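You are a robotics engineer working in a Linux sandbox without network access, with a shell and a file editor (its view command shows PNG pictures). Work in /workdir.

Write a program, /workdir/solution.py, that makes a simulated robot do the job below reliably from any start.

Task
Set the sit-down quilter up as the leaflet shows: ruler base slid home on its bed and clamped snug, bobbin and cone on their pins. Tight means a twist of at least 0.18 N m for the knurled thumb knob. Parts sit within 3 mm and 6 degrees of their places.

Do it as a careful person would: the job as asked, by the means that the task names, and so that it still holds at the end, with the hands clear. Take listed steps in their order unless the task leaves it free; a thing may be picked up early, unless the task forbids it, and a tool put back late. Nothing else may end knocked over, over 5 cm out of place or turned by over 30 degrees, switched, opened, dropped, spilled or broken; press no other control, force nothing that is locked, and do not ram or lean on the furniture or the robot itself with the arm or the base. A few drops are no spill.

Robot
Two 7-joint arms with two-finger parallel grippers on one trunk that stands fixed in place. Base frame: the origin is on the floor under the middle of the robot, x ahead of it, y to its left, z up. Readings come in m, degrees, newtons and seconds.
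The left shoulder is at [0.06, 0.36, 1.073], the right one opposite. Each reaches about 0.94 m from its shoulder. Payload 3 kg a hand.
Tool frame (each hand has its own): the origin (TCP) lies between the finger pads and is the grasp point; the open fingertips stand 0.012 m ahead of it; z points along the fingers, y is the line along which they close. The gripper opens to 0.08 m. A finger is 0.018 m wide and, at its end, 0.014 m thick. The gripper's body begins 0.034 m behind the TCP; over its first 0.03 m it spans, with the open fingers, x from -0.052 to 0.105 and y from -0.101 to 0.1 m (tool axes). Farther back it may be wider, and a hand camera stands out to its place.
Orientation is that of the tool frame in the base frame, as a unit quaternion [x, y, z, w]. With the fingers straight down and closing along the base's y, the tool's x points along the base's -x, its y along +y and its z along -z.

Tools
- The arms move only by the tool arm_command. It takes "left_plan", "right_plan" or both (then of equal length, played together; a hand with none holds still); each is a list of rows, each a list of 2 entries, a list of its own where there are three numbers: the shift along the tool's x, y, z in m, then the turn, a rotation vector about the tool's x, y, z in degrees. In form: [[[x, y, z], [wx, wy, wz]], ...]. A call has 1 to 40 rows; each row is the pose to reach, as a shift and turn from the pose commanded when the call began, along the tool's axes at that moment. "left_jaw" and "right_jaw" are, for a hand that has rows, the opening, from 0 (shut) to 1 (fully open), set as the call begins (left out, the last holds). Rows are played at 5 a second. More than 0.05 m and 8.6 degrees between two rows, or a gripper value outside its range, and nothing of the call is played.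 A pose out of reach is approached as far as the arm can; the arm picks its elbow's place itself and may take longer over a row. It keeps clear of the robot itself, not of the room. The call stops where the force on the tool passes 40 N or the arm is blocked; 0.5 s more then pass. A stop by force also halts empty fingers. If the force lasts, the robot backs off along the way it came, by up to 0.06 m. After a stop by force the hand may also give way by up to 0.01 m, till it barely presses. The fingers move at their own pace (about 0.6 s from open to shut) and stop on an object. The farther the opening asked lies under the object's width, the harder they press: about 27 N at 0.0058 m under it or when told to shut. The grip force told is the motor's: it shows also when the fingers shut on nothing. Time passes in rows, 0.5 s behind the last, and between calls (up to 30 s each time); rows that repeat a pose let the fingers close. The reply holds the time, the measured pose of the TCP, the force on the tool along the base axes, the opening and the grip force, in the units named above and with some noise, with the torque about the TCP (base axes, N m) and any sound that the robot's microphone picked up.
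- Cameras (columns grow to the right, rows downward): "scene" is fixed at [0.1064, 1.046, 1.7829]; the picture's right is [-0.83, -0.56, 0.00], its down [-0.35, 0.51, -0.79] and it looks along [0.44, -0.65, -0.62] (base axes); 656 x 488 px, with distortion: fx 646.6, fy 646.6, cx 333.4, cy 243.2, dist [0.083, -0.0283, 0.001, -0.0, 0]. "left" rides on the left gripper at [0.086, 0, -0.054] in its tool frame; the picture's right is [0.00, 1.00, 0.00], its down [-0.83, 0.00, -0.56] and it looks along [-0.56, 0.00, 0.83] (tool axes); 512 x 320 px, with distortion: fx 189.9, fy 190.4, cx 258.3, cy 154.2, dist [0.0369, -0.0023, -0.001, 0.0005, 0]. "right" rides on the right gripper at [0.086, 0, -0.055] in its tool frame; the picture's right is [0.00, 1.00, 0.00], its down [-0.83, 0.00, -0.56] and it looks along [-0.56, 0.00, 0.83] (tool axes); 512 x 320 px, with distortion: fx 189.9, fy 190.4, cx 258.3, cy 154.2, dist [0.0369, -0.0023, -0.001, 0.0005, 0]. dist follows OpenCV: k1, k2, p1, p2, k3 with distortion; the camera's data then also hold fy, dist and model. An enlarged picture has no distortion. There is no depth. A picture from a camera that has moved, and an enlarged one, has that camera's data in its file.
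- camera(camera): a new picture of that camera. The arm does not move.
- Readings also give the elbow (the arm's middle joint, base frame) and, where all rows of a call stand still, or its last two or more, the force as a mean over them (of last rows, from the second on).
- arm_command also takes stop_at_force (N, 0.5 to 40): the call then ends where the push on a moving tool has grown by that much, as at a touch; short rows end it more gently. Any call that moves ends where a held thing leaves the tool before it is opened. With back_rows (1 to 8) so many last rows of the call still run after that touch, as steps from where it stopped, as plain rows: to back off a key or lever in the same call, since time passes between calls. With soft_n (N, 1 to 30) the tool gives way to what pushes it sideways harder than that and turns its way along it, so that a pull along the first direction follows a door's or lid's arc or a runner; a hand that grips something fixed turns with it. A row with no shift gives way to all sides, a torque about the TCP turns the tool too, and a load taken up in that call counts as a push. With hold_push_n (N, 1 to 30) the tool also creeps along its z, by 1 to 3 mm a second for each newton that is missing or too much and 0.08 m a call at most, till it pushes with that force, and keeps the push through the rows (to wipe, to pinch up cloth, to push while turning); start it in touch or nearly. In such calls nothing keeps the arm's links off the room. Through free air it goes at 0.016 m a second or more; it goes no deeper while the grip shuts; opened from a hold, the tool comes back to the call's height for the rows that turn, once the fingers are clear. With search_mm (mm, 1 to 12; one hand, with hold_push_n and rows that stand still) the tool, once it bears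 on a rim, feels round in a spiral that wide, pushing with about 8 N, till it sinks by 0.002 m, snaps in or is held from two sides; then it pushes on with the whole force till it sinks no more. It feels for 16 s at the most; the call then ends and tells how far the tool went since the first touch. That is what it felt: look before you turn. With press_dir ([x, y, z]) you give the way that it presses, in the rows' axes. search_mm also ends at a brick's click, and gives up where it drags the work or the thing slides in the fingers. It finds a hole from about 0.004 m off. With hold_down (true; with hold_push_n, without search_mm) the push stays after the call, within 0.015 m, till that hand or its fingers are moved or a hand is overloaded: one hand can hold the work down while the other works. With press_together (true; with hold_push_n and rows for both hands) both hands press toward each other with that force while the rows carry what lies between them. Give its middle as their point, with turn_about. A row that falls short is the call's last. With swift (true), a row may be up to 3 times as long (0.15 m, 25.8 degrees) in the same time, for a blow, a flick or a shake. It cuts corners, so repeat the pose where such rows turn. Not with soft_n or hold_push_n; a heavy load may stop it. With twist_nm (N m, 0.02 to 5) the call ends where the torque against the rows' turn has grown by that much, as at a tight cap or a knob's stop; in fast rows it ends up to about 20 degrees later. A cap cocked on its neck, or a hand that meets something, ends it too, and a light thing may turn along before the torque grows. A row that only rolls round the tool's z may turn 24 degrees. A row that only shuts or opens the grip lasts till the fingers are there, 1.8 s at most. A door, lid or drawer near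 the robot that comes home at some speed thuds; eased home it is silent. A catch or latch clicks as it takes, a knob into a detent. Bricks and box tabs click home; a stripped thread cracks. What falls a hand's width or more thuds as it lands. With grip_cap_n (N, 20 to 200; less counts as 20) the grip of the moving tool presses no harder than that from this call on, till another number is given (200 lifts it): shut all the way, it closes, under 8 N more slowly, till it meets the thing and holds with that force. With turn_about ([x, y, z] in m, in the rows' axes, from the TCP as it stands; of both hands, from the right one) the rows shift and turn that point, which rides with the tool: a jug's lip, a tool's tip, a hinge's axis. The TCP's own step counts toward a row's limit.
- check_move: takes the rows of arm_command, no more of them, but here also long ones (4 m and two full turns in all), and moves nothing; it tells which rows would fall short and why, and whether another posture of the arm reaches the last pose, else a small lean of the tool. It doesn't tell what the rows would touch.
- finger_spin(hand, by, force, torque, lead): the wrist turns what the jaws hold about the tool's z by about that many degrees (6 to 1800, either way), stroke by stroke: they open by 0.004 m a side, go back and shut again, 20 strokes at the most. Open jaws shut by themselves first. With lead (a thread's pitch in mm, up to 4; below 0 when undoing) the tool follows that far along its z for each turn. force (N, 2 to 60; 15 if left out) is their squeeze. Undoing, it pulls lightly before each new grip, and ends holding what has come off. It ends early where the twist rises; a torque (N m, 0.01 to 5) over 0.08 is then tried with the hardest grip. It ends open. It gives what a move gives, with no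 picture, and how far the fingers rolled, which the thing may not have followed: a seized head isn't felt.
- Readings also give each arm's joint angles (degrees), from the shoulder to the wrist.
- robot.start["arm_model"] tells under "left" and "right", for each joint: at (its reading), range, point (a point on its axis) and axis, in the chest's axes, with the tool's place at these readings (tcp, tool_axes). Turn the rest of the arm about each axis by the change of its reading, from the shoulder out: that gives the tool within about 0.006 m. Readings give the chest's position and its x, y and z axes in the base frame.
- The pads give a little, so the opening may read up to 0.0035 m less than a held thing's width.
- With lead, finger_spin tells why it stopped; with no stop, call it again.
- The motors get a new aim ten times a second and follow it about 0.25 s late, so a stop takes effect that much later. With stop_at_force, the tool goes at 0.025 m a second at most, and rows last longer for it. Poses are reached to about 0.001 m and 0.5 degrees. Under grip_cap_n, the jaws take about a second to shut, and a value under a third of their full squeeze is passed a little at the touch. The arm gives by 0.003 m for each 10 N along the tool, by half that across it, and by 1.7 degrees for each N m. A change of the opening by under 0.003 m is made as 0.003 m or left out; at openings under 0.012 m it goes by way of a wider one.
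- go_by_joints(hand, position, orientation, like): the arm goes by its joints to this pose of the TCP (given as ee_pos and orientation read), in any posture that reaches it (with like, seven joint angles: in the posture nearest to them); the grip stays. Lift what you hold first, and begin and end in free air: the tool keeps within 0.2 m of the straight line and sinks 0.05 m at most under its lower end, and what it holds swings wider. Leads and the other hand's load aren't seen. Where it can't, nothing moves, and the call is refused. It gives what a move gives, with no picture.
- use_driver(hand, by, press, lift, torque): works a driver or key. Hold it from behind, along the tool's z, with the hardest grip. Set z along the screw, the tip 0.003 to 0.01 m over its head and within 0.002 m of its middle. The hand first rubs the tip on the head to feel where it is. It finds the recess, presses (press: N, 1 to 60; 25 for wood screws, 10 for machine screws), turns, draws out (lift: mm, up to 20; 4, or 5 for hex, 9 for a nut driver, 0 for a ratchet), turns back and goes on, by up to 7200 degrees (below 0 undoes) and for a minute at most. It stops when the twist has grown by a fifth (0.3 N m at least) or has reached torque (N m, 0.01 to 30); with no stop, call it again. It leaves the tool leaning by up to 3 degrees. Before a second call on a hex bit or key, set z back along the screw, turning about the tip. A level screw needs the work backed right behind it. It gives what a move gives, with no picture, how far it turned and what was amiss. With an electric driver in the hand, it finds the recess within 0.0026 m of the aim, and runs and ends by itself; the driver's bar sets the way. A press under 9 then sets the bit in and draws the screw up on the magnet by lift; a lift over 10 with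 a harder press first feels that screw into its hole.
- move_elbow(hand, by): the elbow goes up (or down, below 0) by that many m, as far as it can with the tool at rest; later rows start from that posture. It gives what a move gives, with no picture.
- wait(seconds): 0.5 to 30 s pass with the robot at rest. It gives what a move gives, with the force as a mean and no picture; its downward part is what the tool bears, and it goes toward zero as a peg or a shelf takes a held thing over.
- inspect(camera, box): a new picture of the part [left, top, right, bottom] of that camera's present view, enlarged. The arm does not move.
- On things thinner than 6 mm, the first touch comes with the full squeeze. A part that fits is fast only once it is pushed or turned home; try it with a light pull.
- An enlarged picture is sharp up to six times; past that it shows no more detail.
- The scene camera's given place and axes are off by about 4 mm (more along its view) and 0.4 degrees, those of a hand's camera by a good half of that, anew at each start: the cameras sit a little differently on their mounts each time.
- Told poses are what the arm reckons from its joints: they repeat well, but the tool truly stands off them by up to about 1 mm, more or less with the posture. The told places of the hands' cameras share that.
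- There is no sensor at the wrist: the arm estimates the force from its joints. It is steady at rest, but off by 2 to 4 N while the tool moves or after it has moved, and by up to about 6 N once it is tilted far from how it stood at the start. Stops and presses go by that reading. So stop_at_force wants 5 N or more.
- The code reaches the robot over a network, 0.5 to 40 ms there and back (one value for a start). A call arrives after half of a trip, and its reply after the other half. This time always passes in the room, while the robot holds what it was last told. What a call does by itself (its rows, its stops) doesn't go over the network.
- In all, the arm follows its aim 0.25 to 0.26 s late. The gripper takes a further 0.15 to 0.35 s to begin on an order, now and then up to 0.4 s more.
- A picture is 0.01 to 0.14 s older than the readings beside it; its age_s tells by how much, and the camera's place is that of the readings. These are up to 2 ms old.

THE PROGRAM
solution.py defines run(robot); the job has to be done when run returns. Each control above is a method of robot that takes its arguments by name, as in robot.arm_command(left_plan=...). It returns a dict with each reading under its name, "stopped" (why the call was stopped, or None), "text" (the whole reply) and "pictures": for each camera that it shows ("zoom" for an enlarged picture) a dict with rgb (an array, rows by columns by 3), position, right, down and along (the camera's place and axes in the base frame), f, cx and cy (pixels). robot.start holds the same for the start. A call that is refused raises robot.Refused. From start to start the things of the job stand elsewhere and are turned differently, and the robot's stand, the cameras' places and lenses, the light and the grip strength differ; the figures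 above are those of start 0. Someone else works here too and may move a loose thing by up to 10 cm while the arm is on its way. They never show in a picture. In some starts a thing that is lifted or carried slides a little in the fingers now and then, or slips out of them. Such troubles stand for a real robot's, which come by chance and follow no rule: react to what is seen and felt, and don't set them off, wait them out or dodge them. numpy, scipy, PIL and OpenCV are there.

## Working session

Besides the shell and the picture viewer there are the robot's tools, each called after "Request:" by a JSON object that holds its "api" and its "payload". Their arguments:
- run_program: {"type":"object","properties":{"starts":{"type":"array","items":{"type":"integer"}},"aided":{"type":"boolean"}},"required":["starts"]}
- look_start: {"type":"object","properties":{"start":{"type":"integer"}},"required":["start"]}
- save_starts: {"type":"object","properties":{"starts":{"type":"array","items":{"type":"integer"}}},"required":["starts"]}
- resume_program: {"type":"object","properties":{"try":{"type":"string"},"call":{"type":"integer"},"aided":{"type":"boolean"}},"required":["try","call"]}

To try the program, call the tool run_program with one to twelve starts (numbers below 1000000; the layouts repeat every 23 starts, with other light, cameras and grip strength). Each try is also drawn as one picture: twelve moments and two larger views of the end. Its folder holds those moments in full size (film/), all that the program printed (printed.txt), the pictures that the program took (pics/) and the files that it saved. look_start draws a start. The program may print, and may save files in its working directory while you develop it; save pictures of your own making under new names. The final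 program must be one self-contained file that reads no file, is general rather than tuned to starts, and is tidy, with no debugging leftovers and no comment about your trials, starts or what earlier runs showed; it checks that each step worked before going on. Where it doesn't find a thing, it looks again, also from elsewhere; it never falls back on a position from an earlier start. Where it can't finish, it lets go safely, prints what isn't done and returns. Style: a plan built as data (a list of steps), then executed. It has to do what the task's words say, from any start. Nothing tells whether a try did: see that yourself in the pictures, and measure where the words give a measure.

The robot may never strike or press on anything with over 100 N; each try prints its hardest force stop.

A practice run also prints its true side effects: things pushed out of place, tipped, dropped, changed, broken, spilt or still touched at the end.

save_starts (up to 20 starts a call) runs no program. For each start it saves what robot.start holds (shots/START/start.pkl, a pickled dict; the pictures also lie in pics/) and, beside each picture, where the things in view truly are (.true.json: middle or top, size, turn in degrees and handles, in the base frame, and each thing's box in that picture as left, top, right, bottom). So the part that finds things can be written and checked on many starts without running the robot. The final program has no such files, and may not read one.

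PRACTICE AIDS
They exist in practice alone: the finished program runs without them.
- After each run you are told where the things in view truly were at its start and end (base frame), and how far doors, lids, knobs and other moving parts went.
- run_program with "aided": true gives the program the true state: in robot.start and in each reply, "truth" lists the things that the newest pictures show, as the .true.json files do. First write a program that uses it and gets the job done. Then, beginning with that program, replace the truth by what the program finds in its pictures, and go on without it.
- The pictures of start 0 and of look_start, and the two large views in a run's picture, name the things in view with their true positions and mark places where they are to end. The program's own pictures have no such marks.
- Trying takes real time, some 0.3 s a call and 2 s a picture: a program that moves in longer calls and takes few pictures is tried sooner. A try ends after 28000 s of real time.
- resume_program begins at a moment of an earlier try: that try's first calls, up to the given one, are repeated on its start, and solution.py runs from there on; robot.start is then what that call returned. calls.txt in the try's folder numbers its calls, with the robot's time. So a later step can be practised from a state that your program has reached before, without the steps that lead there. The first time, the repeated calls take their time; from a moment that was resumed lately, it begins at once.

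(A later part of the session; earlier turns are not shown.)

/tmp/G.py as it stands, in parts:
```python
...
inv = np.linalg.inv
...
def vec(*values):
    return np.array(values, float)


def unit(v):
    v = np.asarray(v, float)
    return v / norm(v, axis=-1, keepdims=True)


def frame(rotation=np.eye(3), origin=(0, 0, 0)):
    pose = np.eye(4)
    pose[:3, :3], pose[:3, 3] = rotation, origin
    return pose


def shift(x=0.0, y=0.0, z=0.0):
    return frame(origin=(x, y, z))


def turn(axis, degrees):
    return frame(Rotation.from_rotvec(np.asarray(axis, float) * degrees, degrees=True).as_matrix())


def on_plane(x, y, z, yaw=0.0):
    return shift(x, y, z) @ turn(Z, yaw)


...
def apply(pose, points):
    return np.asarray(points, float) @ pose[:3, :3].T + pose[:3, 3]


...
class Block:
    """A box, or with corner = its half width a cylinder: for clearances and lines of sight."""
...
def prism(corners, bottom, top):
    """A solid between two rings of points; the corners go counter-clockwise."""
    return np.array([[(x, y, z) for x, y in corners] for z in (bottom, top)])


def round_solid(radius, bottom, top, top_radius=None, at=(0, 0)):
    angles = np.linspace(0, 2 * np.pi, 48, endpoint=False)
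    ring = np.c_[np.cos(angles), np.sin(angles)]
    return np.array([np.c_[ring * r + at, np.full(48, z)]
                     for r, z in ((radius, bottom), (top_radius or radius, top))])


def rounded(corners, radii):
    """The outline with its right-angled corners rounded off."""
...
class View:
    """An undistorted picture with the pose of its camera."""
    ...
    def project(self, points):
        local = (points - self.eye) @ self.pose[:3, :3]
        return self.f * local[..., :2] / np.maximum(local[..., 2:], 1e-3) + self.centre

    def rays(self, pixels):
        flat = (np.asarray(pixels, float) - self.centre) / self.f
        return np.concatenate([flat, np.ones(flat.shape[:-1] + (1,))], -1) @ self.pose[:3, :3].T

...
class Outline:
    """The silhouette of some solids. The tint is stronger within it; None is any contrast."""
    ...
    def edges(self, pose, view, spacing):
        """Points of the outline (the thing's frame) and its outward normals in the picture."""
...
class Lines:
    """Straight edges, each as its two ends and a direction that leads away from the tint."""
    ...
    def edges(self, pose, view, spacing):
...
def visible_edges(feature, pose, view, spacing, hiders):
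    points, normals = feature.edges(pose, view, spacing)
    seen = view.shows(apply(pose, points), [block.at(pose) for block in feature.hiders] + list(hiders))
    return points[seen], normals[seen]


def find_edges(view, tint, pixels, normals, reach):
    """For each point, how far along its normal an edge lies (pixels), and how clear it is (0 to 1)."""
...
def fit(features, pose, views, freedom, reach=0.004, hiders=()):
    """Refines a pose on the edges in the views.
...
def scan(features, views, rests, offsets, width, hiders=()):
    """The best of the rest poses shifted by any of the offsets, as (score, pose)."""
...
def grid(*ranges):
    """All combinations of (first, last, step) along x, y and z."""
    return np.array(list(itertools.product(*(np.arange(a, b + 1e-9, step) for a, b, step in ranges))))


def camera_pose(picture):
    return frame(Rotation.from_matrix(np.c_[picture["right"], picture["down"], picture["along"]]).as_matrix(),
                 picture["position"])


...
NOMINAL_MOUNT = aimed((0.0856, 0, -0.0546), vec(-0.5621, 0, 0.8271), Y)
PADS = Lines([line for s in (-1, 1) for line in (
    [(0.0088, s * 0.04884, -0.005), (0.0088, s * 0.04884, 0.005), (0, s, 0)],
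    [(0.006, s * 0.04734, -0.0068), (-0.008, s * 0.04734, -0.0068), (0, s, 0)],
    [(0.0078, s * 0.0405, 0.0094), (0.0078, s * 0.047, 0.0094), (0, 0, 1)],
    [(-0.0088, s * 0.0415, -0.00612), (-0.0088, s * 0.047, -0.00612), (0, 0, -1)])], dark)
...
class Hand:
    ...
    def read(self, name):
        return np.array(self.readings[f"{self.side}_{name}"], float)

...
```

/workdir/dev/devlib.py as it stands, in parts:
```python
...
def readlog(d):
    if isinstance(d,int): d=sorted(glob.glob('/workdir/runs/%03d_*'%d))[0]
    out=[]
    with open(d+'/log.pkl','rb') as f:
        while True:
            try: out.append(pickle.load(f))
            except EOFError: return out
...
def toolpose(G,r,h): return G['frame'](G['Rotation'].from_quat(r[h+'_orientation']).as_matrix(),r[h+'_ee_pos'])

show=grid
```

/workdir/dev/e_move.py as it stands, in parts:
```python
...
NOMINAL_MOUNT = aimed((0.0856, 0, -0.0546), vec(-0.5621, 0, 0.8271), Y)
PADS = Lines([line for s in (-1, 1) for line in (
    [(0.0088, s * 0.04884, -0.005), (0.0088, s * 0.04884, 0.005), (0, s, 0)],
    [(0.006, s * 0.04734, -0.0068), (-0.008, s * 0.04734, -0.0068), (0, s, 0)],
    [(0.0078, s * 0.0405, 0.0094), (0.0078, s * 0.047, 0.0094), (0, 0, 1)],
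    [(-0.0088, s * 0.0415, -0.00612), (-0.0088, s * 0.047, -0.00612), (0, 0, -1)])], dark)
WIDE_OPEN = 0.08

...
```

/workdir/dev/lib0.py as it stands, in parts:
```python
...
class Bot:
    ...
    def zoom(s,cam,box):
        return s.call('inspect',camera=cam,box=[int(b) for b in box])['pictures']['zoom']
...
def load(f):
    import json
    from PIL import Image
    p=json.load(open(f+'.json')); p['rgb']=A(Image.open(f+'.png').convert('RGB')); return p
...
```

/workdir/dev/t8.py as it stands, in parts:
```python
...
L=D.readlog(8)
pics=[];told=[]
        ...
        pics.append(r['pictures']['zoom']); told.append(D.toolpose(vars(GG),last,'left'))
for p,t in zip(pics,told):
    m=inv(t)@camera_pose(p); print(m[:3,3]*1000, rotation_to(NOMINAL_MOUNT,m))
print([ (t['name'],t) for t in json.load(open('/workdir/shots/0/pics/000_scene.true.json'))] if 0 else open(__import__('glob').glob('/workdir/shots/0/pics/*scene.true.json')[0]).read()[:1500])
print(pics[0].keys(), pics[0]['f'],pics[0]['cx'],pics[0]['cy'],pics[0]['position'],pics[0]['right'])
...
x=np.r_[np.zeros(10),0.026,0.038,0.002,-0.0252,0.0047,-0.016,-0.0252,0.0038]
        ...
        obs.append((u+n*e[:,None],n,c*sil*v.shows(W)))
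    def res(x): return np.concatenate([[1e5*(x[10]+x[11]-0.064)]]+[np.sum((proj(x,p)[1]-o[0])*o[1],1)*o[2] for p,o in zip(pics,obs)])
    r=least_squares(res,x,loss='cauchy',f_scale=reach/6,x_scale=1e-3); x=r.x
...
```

View /workdir/pics/a.png

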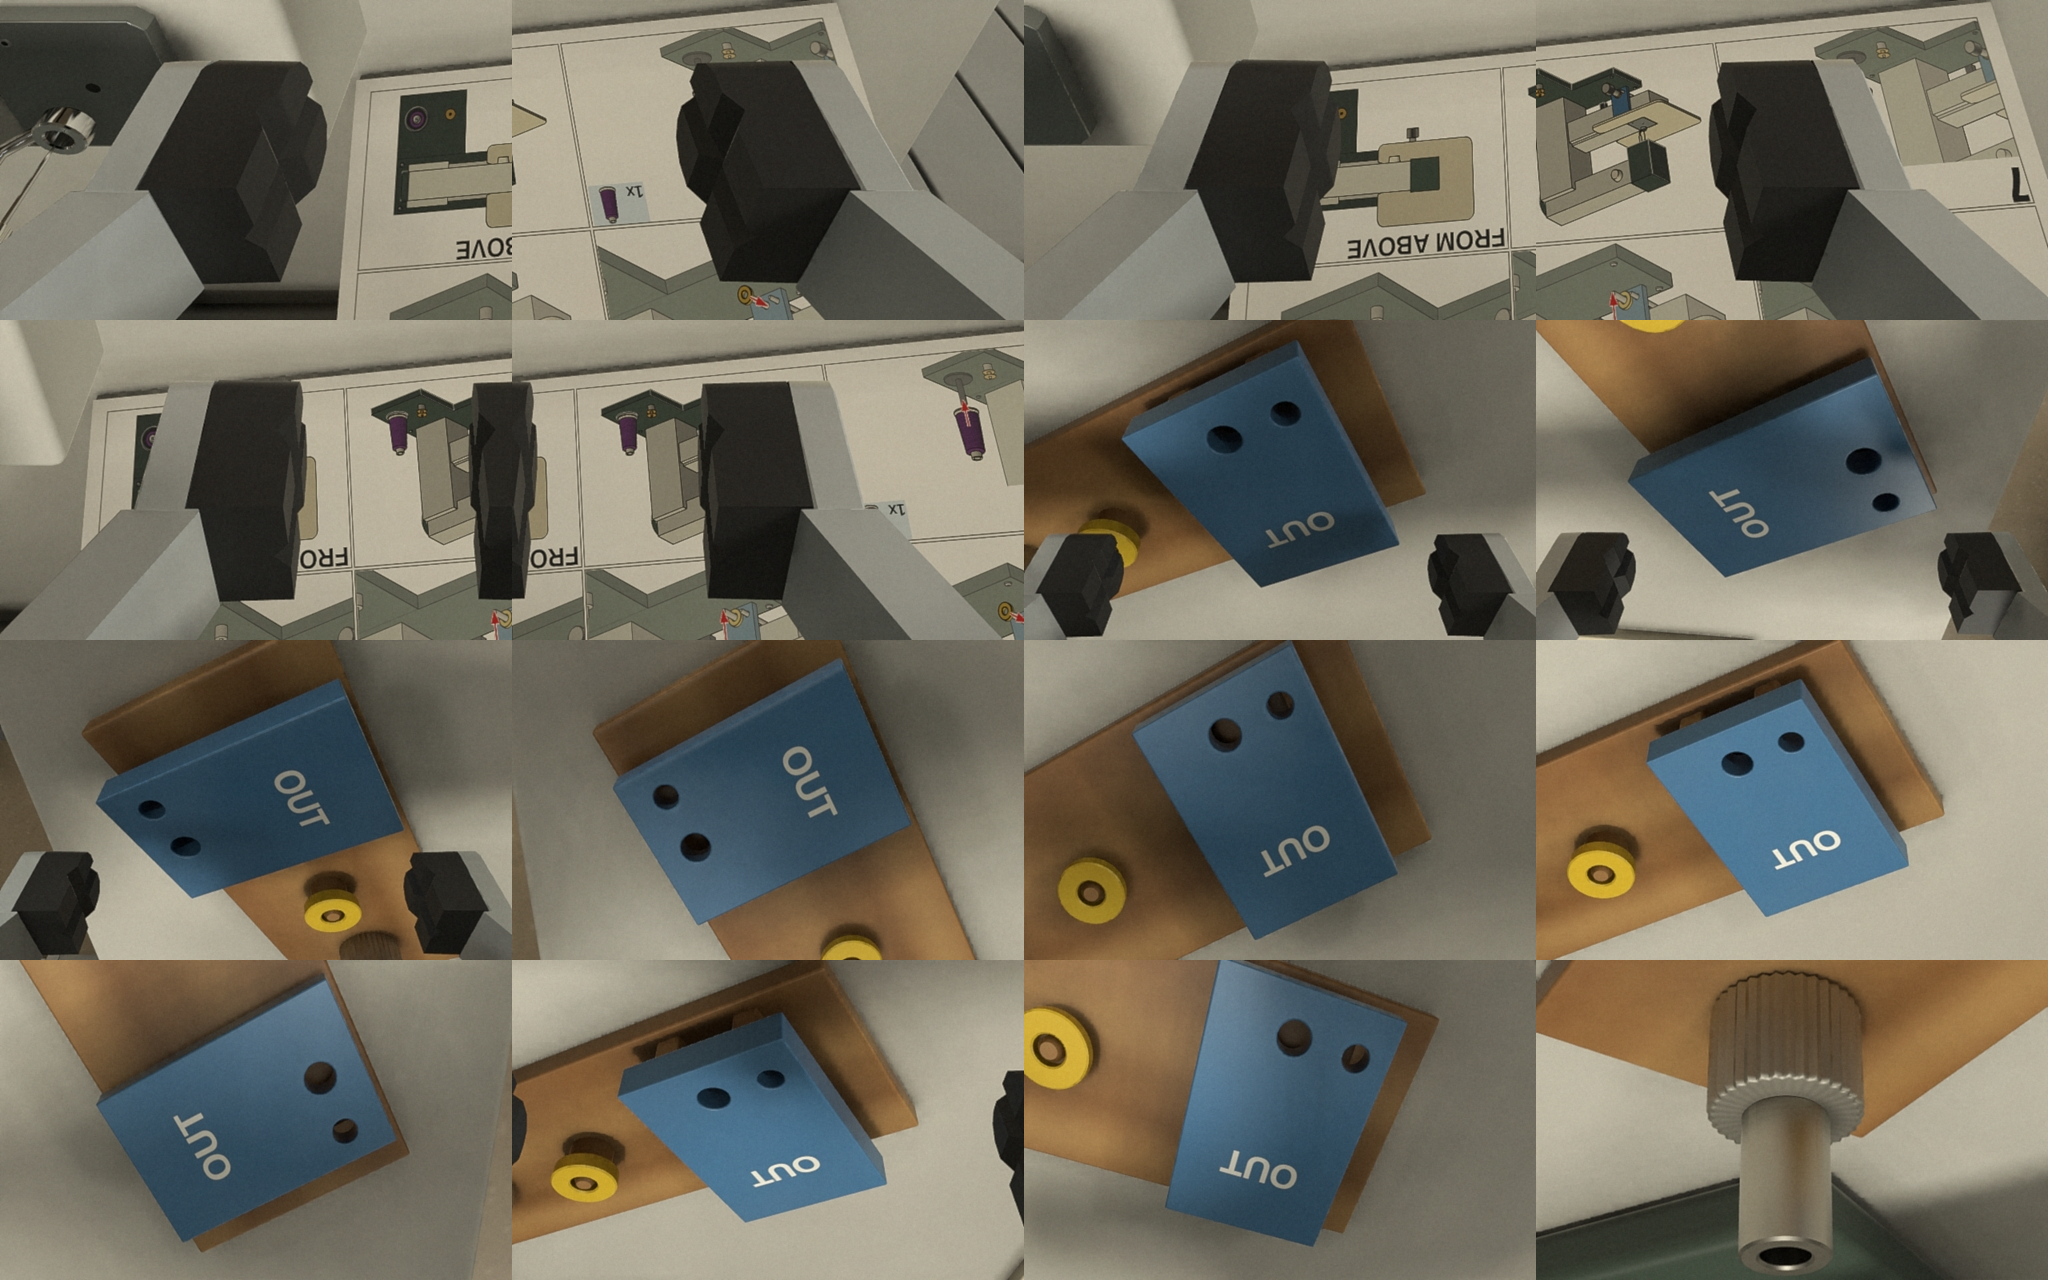

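```bash
cd /workdir/dev; python3 - <<'E'
s=open('t8.py').read()
s=s.replace("for p,t in zip(pics,told):\n    m=","""L9=D.readlog(9)
for i,(n,k,r) in enumerate(L9):
    if 'left_ee_pos' in r: last=r
    if n=='inspect' and 18<=i<=42:
        pics.append(r['pictures']['zoom']); told.append(D.toolpose(vars(GG),last,'left'))
for p,t in zip(pics,told):
    m=""")
s=s.replace("[[1e5*(x[10]+x[11]-0.064)]]+","")
s=s.replace("print([ (t['name']","0 and print([ (t['name']")
s+='''
# pad corners by finger motion
M=frame(NOMINAL_MOUNT[:3,:3],s[:3])@dm
print(repr(M)); print('dm',x[4:10]*1000)
for i in (5,6,9,10,13,14): print(L9[i][1],L9[i-1-(i%2==0)][2]['left_finger_gap'])
for i,g in((5,0.08),(9,0.05),(13,0.02)):
    vs=[View(L9[i+j][2]['pictures']['zoom'],M) for j in(0,1)]
    F=Lines([[a-vec(0,np.sign(a[1])*(0.08-g)/2,0),b-vec(0,np.sign(a[1])*(0.08-g)/2,0),c] for a,b,c in PADS.lines],dark)
    _,P=scan([F],vs,[np.eye(4)],grid(*[(-.003,.003,.0004)]*3),0.0005)
    P,sh=fit([F],P,vs,vec(.003,.003,.003,.001,.001,.001),0.0008); print(g,P[:3,3]*1000,sh)
'''
open('t8.py','w').write(s)
E
python3 t8.py | tail -56
```

```text
 [ 0.2538 -0.0271 -0.1259]
 [-0.1458 -0.2281 -0.0261]
 [ 0.0318 -0.1412  0.0529]
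 [-0.0583 -0.1314  0.1237]
 [-0.0119  0.1079 -0.2679]
 [ 0.0407  0.1461  0.1229]
 [-0.1934 -0.0361 -0.1221]]
[-0.5624  0.0004  0.8269]
10 0.6497687691079426 [  1.0162  -0.5741  -0.7351  -0.4164   0.8071  -0.1645   2.1626   0.1815   0.2745  -0.0467  26.1224  37.9095   1.8783 -24.8951   3.665  -16.1891 -25.0756
   2.6933]
8 0.6216362949194462 [  1.0131  -0.5705  -0.6929  -0.3892   0.6017  -0.1885   2.2673   0.1842   0.3338  -0.077   26.0592  37.8745   1.9006 -24.8499   3.9072 -16.0931 -24.9237
   3.0761]
5 0.5168738962900447 [  0.9745  -0.5757  -0.5672  -0.4308   0.6375  -0.2104   2.1078   0.1765   0.3215  -0.0463  26.0345  37.8515   1.9604 -24.8364   4.0181 -16.0779 -24.9063
   3.1848]
3 0.3931370851635543 [  0.9743  -0.4828  -0.3954  -0.4797   0.6163  -0.2578   2.0794   0.1682   0.3272  -0.0501  25.8907  37.8391   2.0578 -24.9217   4.4095 -15.9564 -24.9876
   3.5656]
2.5 0.37198975524791295 [  0.9818  -0.4749  -0.3801  -0.487    0.6216  -0.2819   2.0637   0.1626   0.3248  -0.0512  25.8826  37.8157   2.0308 -24.9217   4.4395 -15.9546 -24.9756
   3.5826]
2.5 0.35616390868701725 [  0.9825  -0.4752  -0.3645  -0.4687   0.6209  -0.2899   2.0512   0.16     0.3241  -0.0574  25.8798  37.8091   2.0245 -24.9287   4.4374 -15.9612 -25.0049
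   3.5669]
2.5 0.36448671903852187 [  0.9836  -0.4739  -0.3741  -0.4788   0.6294  -0.2882   2.0506   0.1606   0.3222  -0.0482  25.8853  37.8122   2.0262 -24.9318   4.4351 -15.9635 -24.9877
   3.5894]
mount [ 84.7114   0.5923 -52.835 ] rot [ 0.1606  0.3222 -0.0482]
[-0.0485 -0.6496]
[-0.1689  0.1176]
[-0.4484  0.6598]
[ 0.1724 -0.3458]
[ 0.1674 -0.1022]
[ 0.361  -0.1414]
[0.2248 0.0056]
[ 0.2963 -0.0669]
[0.9331 0.0302]
[-0.4489 -0.2612]
[0.4947 0.492 ]
[0.0706 0.3002]
[-0.7608  0.0492]
[-0.8582  0.3873]
[0.3225 0.422 ]
[-0.1182  0.116 ]
[ 0.6106 -0.2889]
[ 0.4243 -0.3637]
[-0.1008  0.3423]
array([[ 0.0039, -0.8286, -0.5598,  0.0847],
       [ 1.    ,  0.0008,  0.0056,  0.0006],
       [-0.0042, -0.5598,  0.8286, -0.0528],
       [ 0.    ,  0.    ,  0.    ,  1.    ]])
dm [ 0.6294 -0.2882  2.0506  0.1606  0.3222 -0.0482]
{'camera': 'left', 'box': [107, 198, 224, 270]} 0.0801
{'camera': 'left', 'box': [293, 198, 409, 270]} 0.0801
{'camera': 'left', 'box': [138, 198, 254, 270]} 0.0499
{'camera': 'left', 'box': [263, 198, 379, 270]} 0.0499
{'camera': 'left', 'box': [168, 198, 284, 270]} 0.02
{'camera': 'left', 'box': [232, 198, 349, 270]} 0.02
0.08 [ 0.6123 -0.1114  0.3797] 0.9797297
0.05 [ 1.0554 -0.1028  0.1203] 0.943662
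0.02 [ 1.8971 -0.1121 -0.759 ] 0.80807036
```

```bash
cd /workdir/dev; python3 - <<'E'
s=open('e_move.py').read()
a=s.index('PADS = Lines'); b=s.index('WIDE_OPEN')
s=s[:a]+'''PADS = Lines([line for s in (-1, 1) for line in (
    [(0.0087, s * 0.04932, -0.0041), (0.0087, s * 0.04932, 0.0059), (0, s, 0)],
    [(0.006, s * 0.04782, -0.0059), (-0.008, s * 0.04782, -0.0059), (0, s, 0)],
    [(0.0077, s * 0.041, 0.0103), (0.0077, s * 0.0475, 0.0103), (0, 0, 1)],
    [(-0.0089, s * 0.042, -0.0052), (-0.0089, s * 0.0475, -0.0052), (0, 0, -1)])], dark)
'''+s[b:]
open('e_move.py','w').write(s)
E
python3 t8.py | grep -A1 -E "^\[ *85\.[0-9]+ +-?0\.[0-9]+ +-54\.[0-9]+ +-?0" | head -3
cat > g.py <<'E'
import os,sys,glob,json
exec(''.join(open(f).read() for f in sorted(glob.glob('/workdir/dev/[a-z]_*.py'))))
import devlib as D, lib0
from scipy.optimize import least_squares
G=globals()
DM=shift(0.00063,-0.00029,0.00205)@turn(vec(0.16,0.322,-0.048),1)
def V4(run,i,dm=DM):
    f=glob.glob('/workdir/runs/%03d_start0/pics/%03d_*.png'%(run,i))[0][:-4]
    p=lib0.load(f); return View(p,camera_pose(p)@dm)
def VL(L,i,dm=DM):
    p=L[i][2]['pictures']['zoom']; return View(p,camera_pose(p)@dm)
def tri(obs):
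    M=np.zeros((3,3)); b=np.zeros(3)
    for v,u in obs:
        d=unit(v.rays(u)); Q=np.eye(3)-np.outer(d,d); M+=Q; b+=Q@v.eye
    return np.linalg.solve(M,b)
def wire(view,solids,pose,im=None,k=1,col=(255,0,0)):
    im=cv2.resize(view.rgb.astype(np.uint8),None,fx=k,fy=k,interpolation=cv2.INTER_CUBIC) if im is None else im
    for s in solids:
        u=np.clip((view.project(apply(pose,s))+.5)*k-.5,-3000,3000)
        for ring in u: cv2.polylines(im,[np.round(ring*8).astype(np.int32)],True,col,1,cv2.LINE_AA,3)
        if len(s[0])<=8:
            for a,b in zip(*u): cv2.line(im,tuple(np.round(a*8).astype(int)),tuple(np.round(b*8).astype(int)),col,1,cv2.LINE_AA,3)
    return im
E
ls ../runs/004_start0/pics/*.png | xargs -n1 basename | tr '\n' ' '; python3 - <<'E'
from g import *
D.show([V4(4,int(os.path.basename(f)[:3])).rgb.astype(np.uint8) for f in sorted(glob.glob('../runs/004_start0/pics/*zoom.png'))[:9]],3)
E
```

```text
[ 85.6256  -0.0371 -54.693    0.4742  -0.1943  -0.1879] [[ 0.1515 -0.0314  0.295 ]
 [-0.0439 -0.0212  0.3094]
000_left.png 000_right.png 000_scene.png 002_zoom.png 003_zoom.png 004_zoom.png 007_zoom.png 008_zoom.png 009_zoom.png 011_zoom.png 012_zoom.png 013_zoom.png 015_zoom.png 016_zoom.png 017_zoom.png 020_zoom.png 021_zoom.png 022_zoom.png 023_zoom.png 025_zoom.png 026_zoom.png 027_zoom.png 028_zoom.png 030_zoom.png 031_zoom.png 032_zoom.png 033_zoom.png 036_zoom.png 037_zoom.png 038_zoom.png 039_zoom.png 041_zoom.png 042_zoom.png 043_zoom.png 044_zoom.png 
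```

View /workdir/pics/a.png

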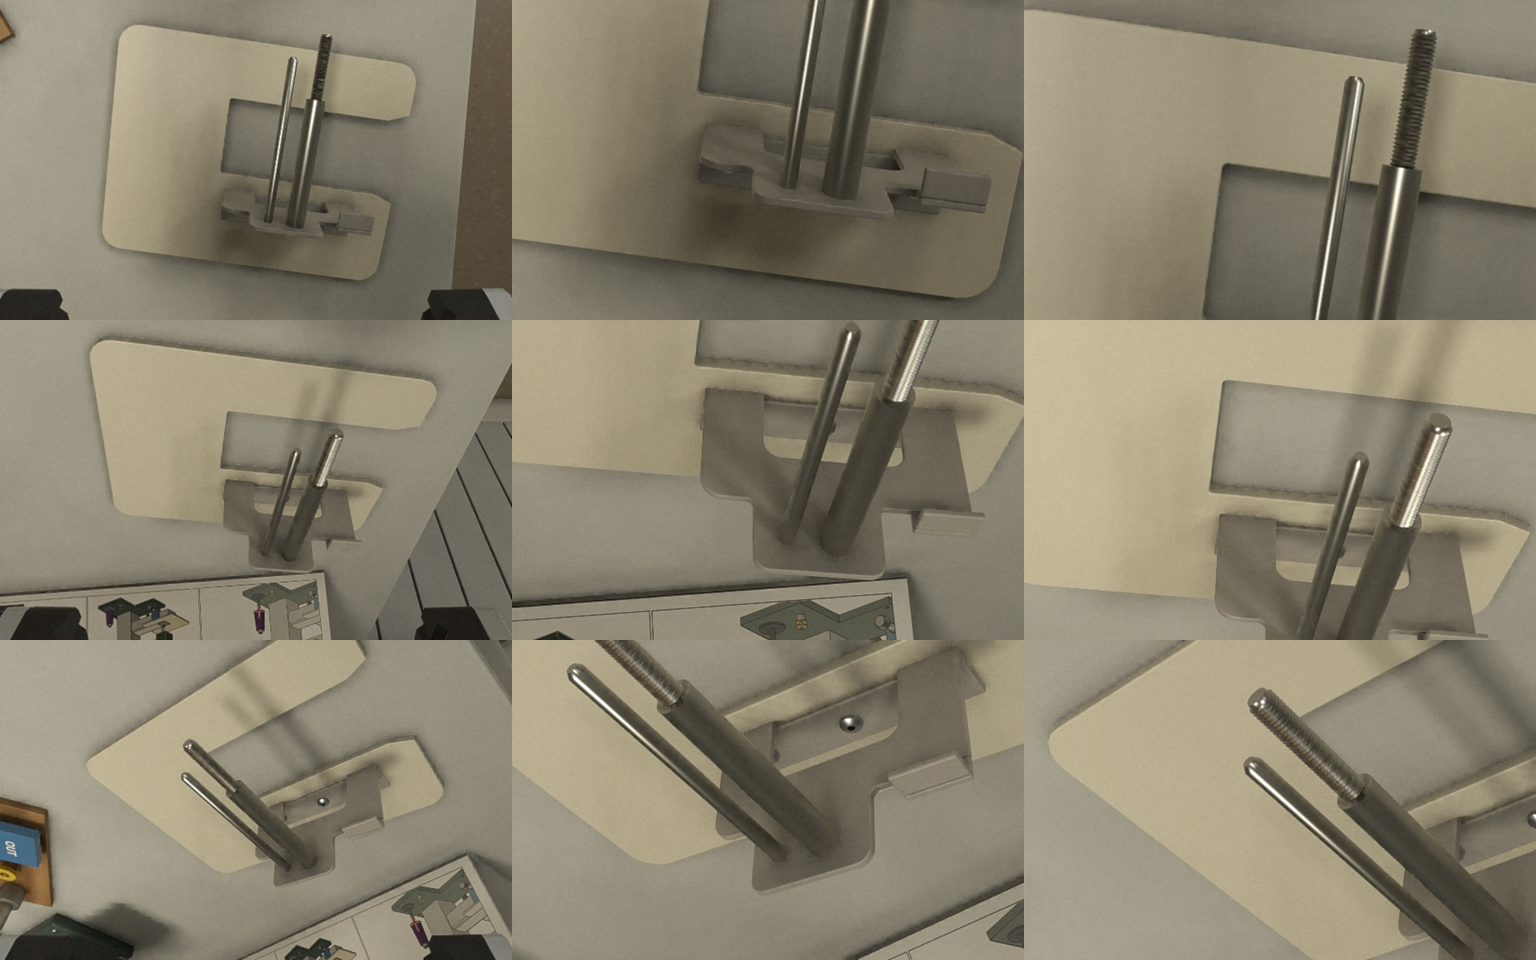

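```bash
cd /workdir/dev; cat >> g.py <<'E'
from scipy.spatial import cKDTree
def bundle(make,p0,views,reaches=(8,5,3,2.5,2.5),fixed=(),sig=3):
    names=[k for k in p0 if k not in fixed]; p=dict(p0)
    for reach in reaches:
        obs=[]
        F,pose=make(p)
        for vi,v in enumerate(views):
            for fi,f in enumerate(F):
                pts,n=visible_edges(f,pose,v,4,())
                if len(pts)<3: continue
                u=v.project(apply(pose,pts)); e,c=find_edges(v,f.tint,u,n,reach); obs.append((vi,fi,u,n,e,c))
        def off(q):
            F,pose=make(q); out=[]
            for vi,fi,u,n,e,c in obs:
                pts,m=F[fi].edges(pose,views[vi],1); w=views[vi].project(apply(pose,pts))
                j=cKDTree(np.c_[w,m*10]).query(np.c_[u,n*10])[1]; out.append(np.sum((w[j]-u)*m[j],1))
            return np.concatenate(out)
        o0=off(p); J=np.array([np.clip((off({**p,k:p[k]+0.1})-o0)/0.1,-15,15) for k in names]).T
        e=np.concatenate([o[4] for o in obs]); c=np.concatenate([o[5] for o in obs]); d=np.zeros(len(names))
        for tol in (1,.5,.3,.25,.25):
            w=c/(1+((e-J@d)/(tol*reach))**2)**2/reach**2
            H=J.T*w@J+np.eye(len(names))/sig**2
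            d=np.linalg.solve(H,J.T@(w*e)-np.array([p[k]-p0[k] for k in names])/sig**2)
        for k,x in zip(names,d): p[k]+=x
    print('share',np.mean(c*(abs(e-J@d)<1.3)).round(2),' '.join(f'{k}={p[k]:.2f}±{s:.2f}' for k,s in zip(names,np.sqrt(np.diag(inv(H))))))
    return p
def along_x(s): return s[...,[2,0,1]]
def along_y(s): return s[...,[1,2,0]]
def mm(*a): return np.array(a,float)/1000
def dots(views,F,pose,cols=3,k=1,name='a',hiders=()):
    ims=[]
    for v in views:
        im=cv2.resize(v.rgb.astype(np.uint8),None,fx=k,fy=k,interpolation=cv2.INTER_CUBIC)
        for f in F:
            p,n=visible_edges(f,pose,v,5/k,hiders)
            for u in (v.project(apply(pose,p))+.5)*k-.5: cv2.circle(im,tuple(np.round(u*8).astype(int)),6,(255,0,0),-1,cv2.LINE_AA,3)
        ims.append(im)
    D.show(ims,cols,name)
E
cat > t9.py <<'E'
from g import *
views=[V4(4,i) for i in (2,3,4,7,8,9,11,12,13,15,16,17)]
def make(p):
    q={k:v/1000 for k,v in p.items()}; h,c,o,s,r=q['half'],q['closed'],q['open'],q['slot'],q['r']
    ol=rounded([(-h,-o),(-s-q['chx'],-o),(-s,-o+q['chy']),(-s,0),(s,0),(s,-o+q['chy']),(s+q['chx'],-o),(h,-o),(h,c),(-h,c)],[r,0,0,0,0,0,0,r,r,r])
    hid=[Block((0.038,-0.085,0),(0.055,0.002,-0.06)),Block((0.038,-0.075,0),(0.045,-0.02,-0.083)),Block((0.03,-0.112,-0.05),(0.045,-0.08,-0.062)),Block((-0.084,-0.064,-0.064),(0.04,-0.033,-0.079))]
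    plate=Outline([prism(ol,0,0.005)],cream,hid)
    rods=Outline([along_x(round_solid(q['r1'],q['sh'],0.04,at=(q['sy'],q['sz']))),along_x(round_solid(q['r2'],q['tip']+0.001,q['sh'],at=(q['sy'],q['sz']))),along_x(round_solid(q['r3'],q['gtip']+0.002,0.04,at=(q['gy'],q['gz'])))],None,keep=lambda P:P[:,0]<0.03)
    return [plate,rods],on_plane(q['x'],q['y'],q['z'],p['yaw'])@turn(X,180)
p=dict(x=744.7,y=465.3,z=745,yaw=-8,half=93,closed=95,open=135,slot=30,r=14,chx=5,chy=12,r1=6.5,r2=4,r3=3,sh=-42,tip=-81.4,gtip=-68,sy=-55.5,sz=-71,gy=-37.5,gz=-71)
p=bundle(make,p,views)
dots(views,*make(p))
E
time python3 t9.py
```

```text
share 0.63 x=744.15±0.14 y=467.00±0.13 z=745.89±0.23 yaw=-8.25±0.06 half=92.65±0.20 closed=89.16±0.29 open=135.41±0.42 slot=30.09±0.09 r=13.84±1.61 chx=3.06±0.75 chy=12.02±2.76 r1=6.07±0.05 r2=3.63±0.07 r3=1.16±0.04 sh=-41.05±0.35 tip=-80.42±0.28 gtip=-67.61±0.55 sy=-55.34±0.14 sz=-68.21±0.24 gy=-36.71±0.14 gz=-70.70±0.24
real	0m9.746s
user	0m10.371s
sys	0m0.080s
```

View /workdir/pics/a.png

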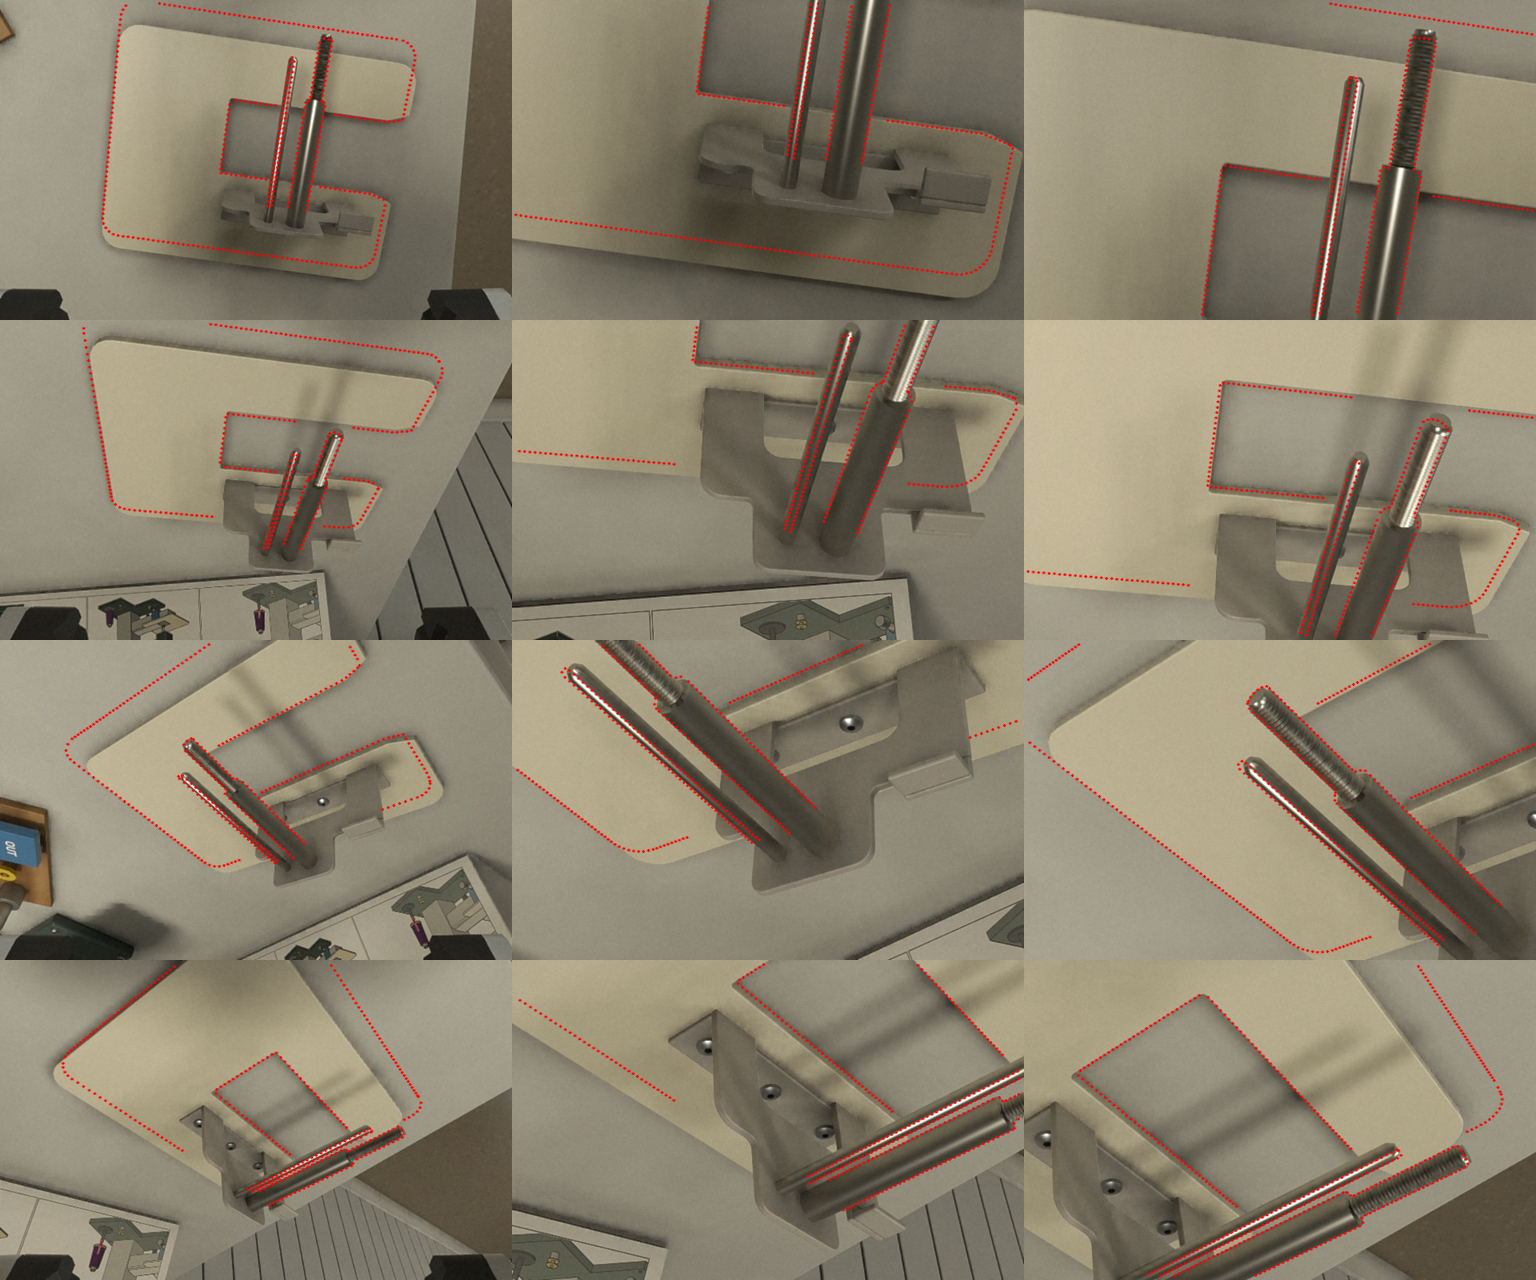

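```bash
cd /workdir/dev; python3 - <<'E'
s=open('t9.py').read()
s=s.replace("[(-h,-o),(-s-q","[(-f,-o),(-s-q").replace("(h,c),(-h,c)]","(h,c),(-f,c)]").replace("q['r']\n","q['r']; f=q['front']\n")
s=s.replace("x=744.7,y=465.3,z=745,yaw=-8,half=93,closed=95,open=135","x=744.1,y=467,z=745,yaw=-8.2,half=105,front=75,closed=92,open=138")
s=s.replace("gy=-37.5,gz=-71)","gy=-37,gz=-70)").replace("sy=-55.5,sz=-71","sy=-55,sz=-70")
s=s.replace("p=bundle(make,p,views)","p=bundle(lambda p:(make(p)[0][:1],make(p)[1]),p,views,(12,8,5,3,2.5))\np=bundle(make,p,views,(2.5,2,2),fixed='x y z yaw r1 r2 r3 half front closed open slot r chx chy'.split())")
open('t9.py','w').write(s)
E
python3 t9.py
```

```text
share 0.61 x=743.83±0.13 y=467.13±0.13 z=746.77±0.18 yaw=-8.19±0.06 half=103.52±0.14 front=75.27±0.16 closed=88.35±0.22 open=139.69±0.22 slot=30.02±0.09 r=15.81±0.75 chx=5.24±0.62 chy=12.69±1.73 r1=6.50±3.00 r2=4.00±3.00 r3=3.00±3.00 sh=-42.00±3.00 tip=-81.40±3.00 gtip=-68.00±3.00 sy=-55.00±3.00 sz=-70.00±3.00 gy=-37.00±3.00 gz=-70.00±3.00
share 0.56 sh=-41.61±0.29 tip=-80.77±0.21 gtip=-67.25±0.31 sy=-55.32±0.07 sz=-70.28±0.10 gy=-37.24±0.05 gz=-69.53±0.08
```

View /workdir/pics/a.png

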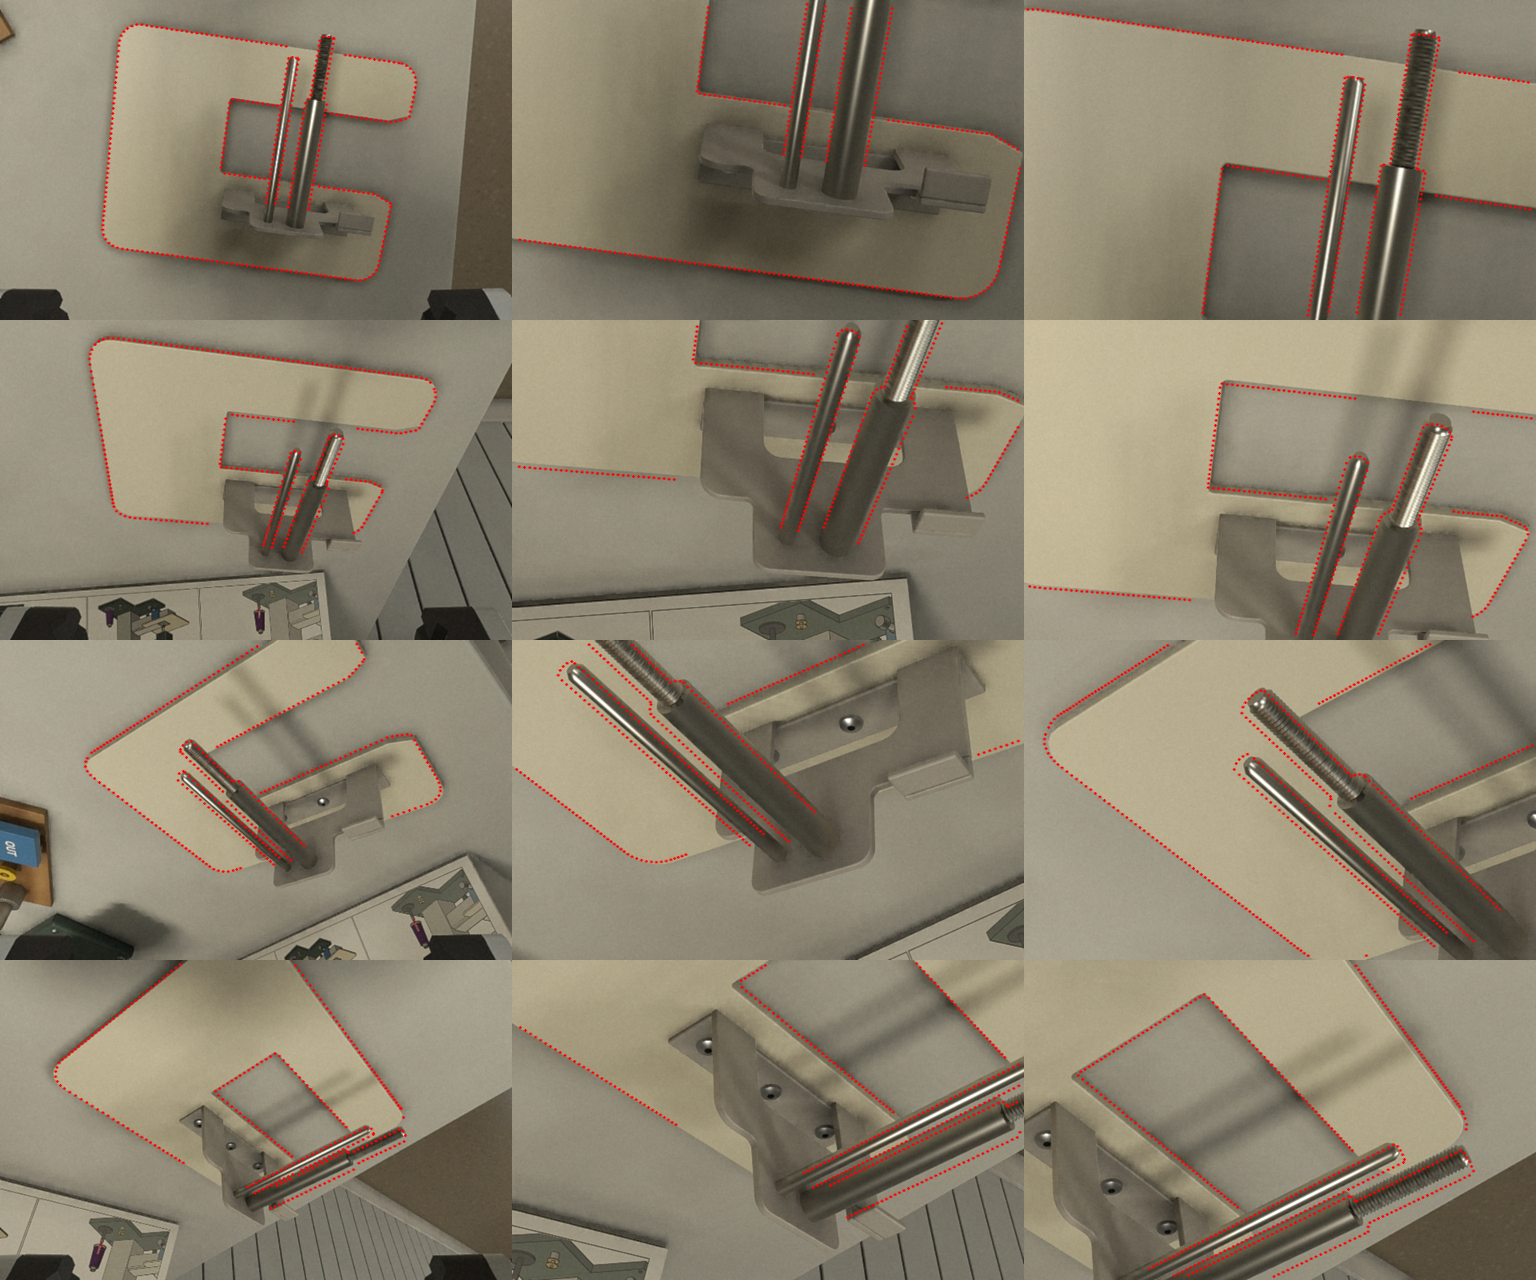

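```bash
cd /workdir/dev; python3 - <<'E'
s=open('t9.py').read()
s=s.replace("prism(ol,0,0.005)","prism(ol,0,0.0003)").replace("sy=-55,sz=-70","sy=-55.3,sz=-69").replace("gz=-70)","gz=-69)")
s=s.replace("(2.5,2,2),fixed","(4,3,2.5,2),fixed").replace("r1=6.5","r1=6.2")
open('t9.py','w').write(s)
E
python3 t9.py; python3 - <<'E'
from g import *
fs=sorted(glob.glob('../runs/004_start0/pics/*zoom.png'))[20:]
D.show([V4(4,int(os.path.basename(f)[:3])).rgb.astype(np.uint8) for f in fs],3,'b'); print([os.path.basename(f)[:3] for f in fs])
E
```

```text
share 0.72 x=743.15±0.12 y=467.30±0.11 z=745.37±0.14 yaw=-8.26±0.06 half=104.75±0.13 front=74.58±0.15 closed=89.81±0.23 open=140.24±0.19 slot=28.89±0.08 r=16.24±0.77 chx=5.53±1.42 chy=12.47±1.97 r1=6.20±3.00 r2=4.00±3.00 r3=3.00±3.00 sh=-42.00±3.00 tip=-81.40±3.00 gtip=-68.00±3.00 sy=-55.30±3.00 sz=-69.00±3.00 gy=-37.00±3.00 gz=-69.00±3.00
share 0.73 sh=-40.66±0.32 tip=-80.40±0.26 gtip=-66.98±0.30 sy=-55.13±0.04 sz=-68.69±0.06 gy=-37.17±0.05 gz=-68.73±0.05
['030', '031', '032', '033', '036', '037', '038', '039', '041', '042', '043', '044']
```

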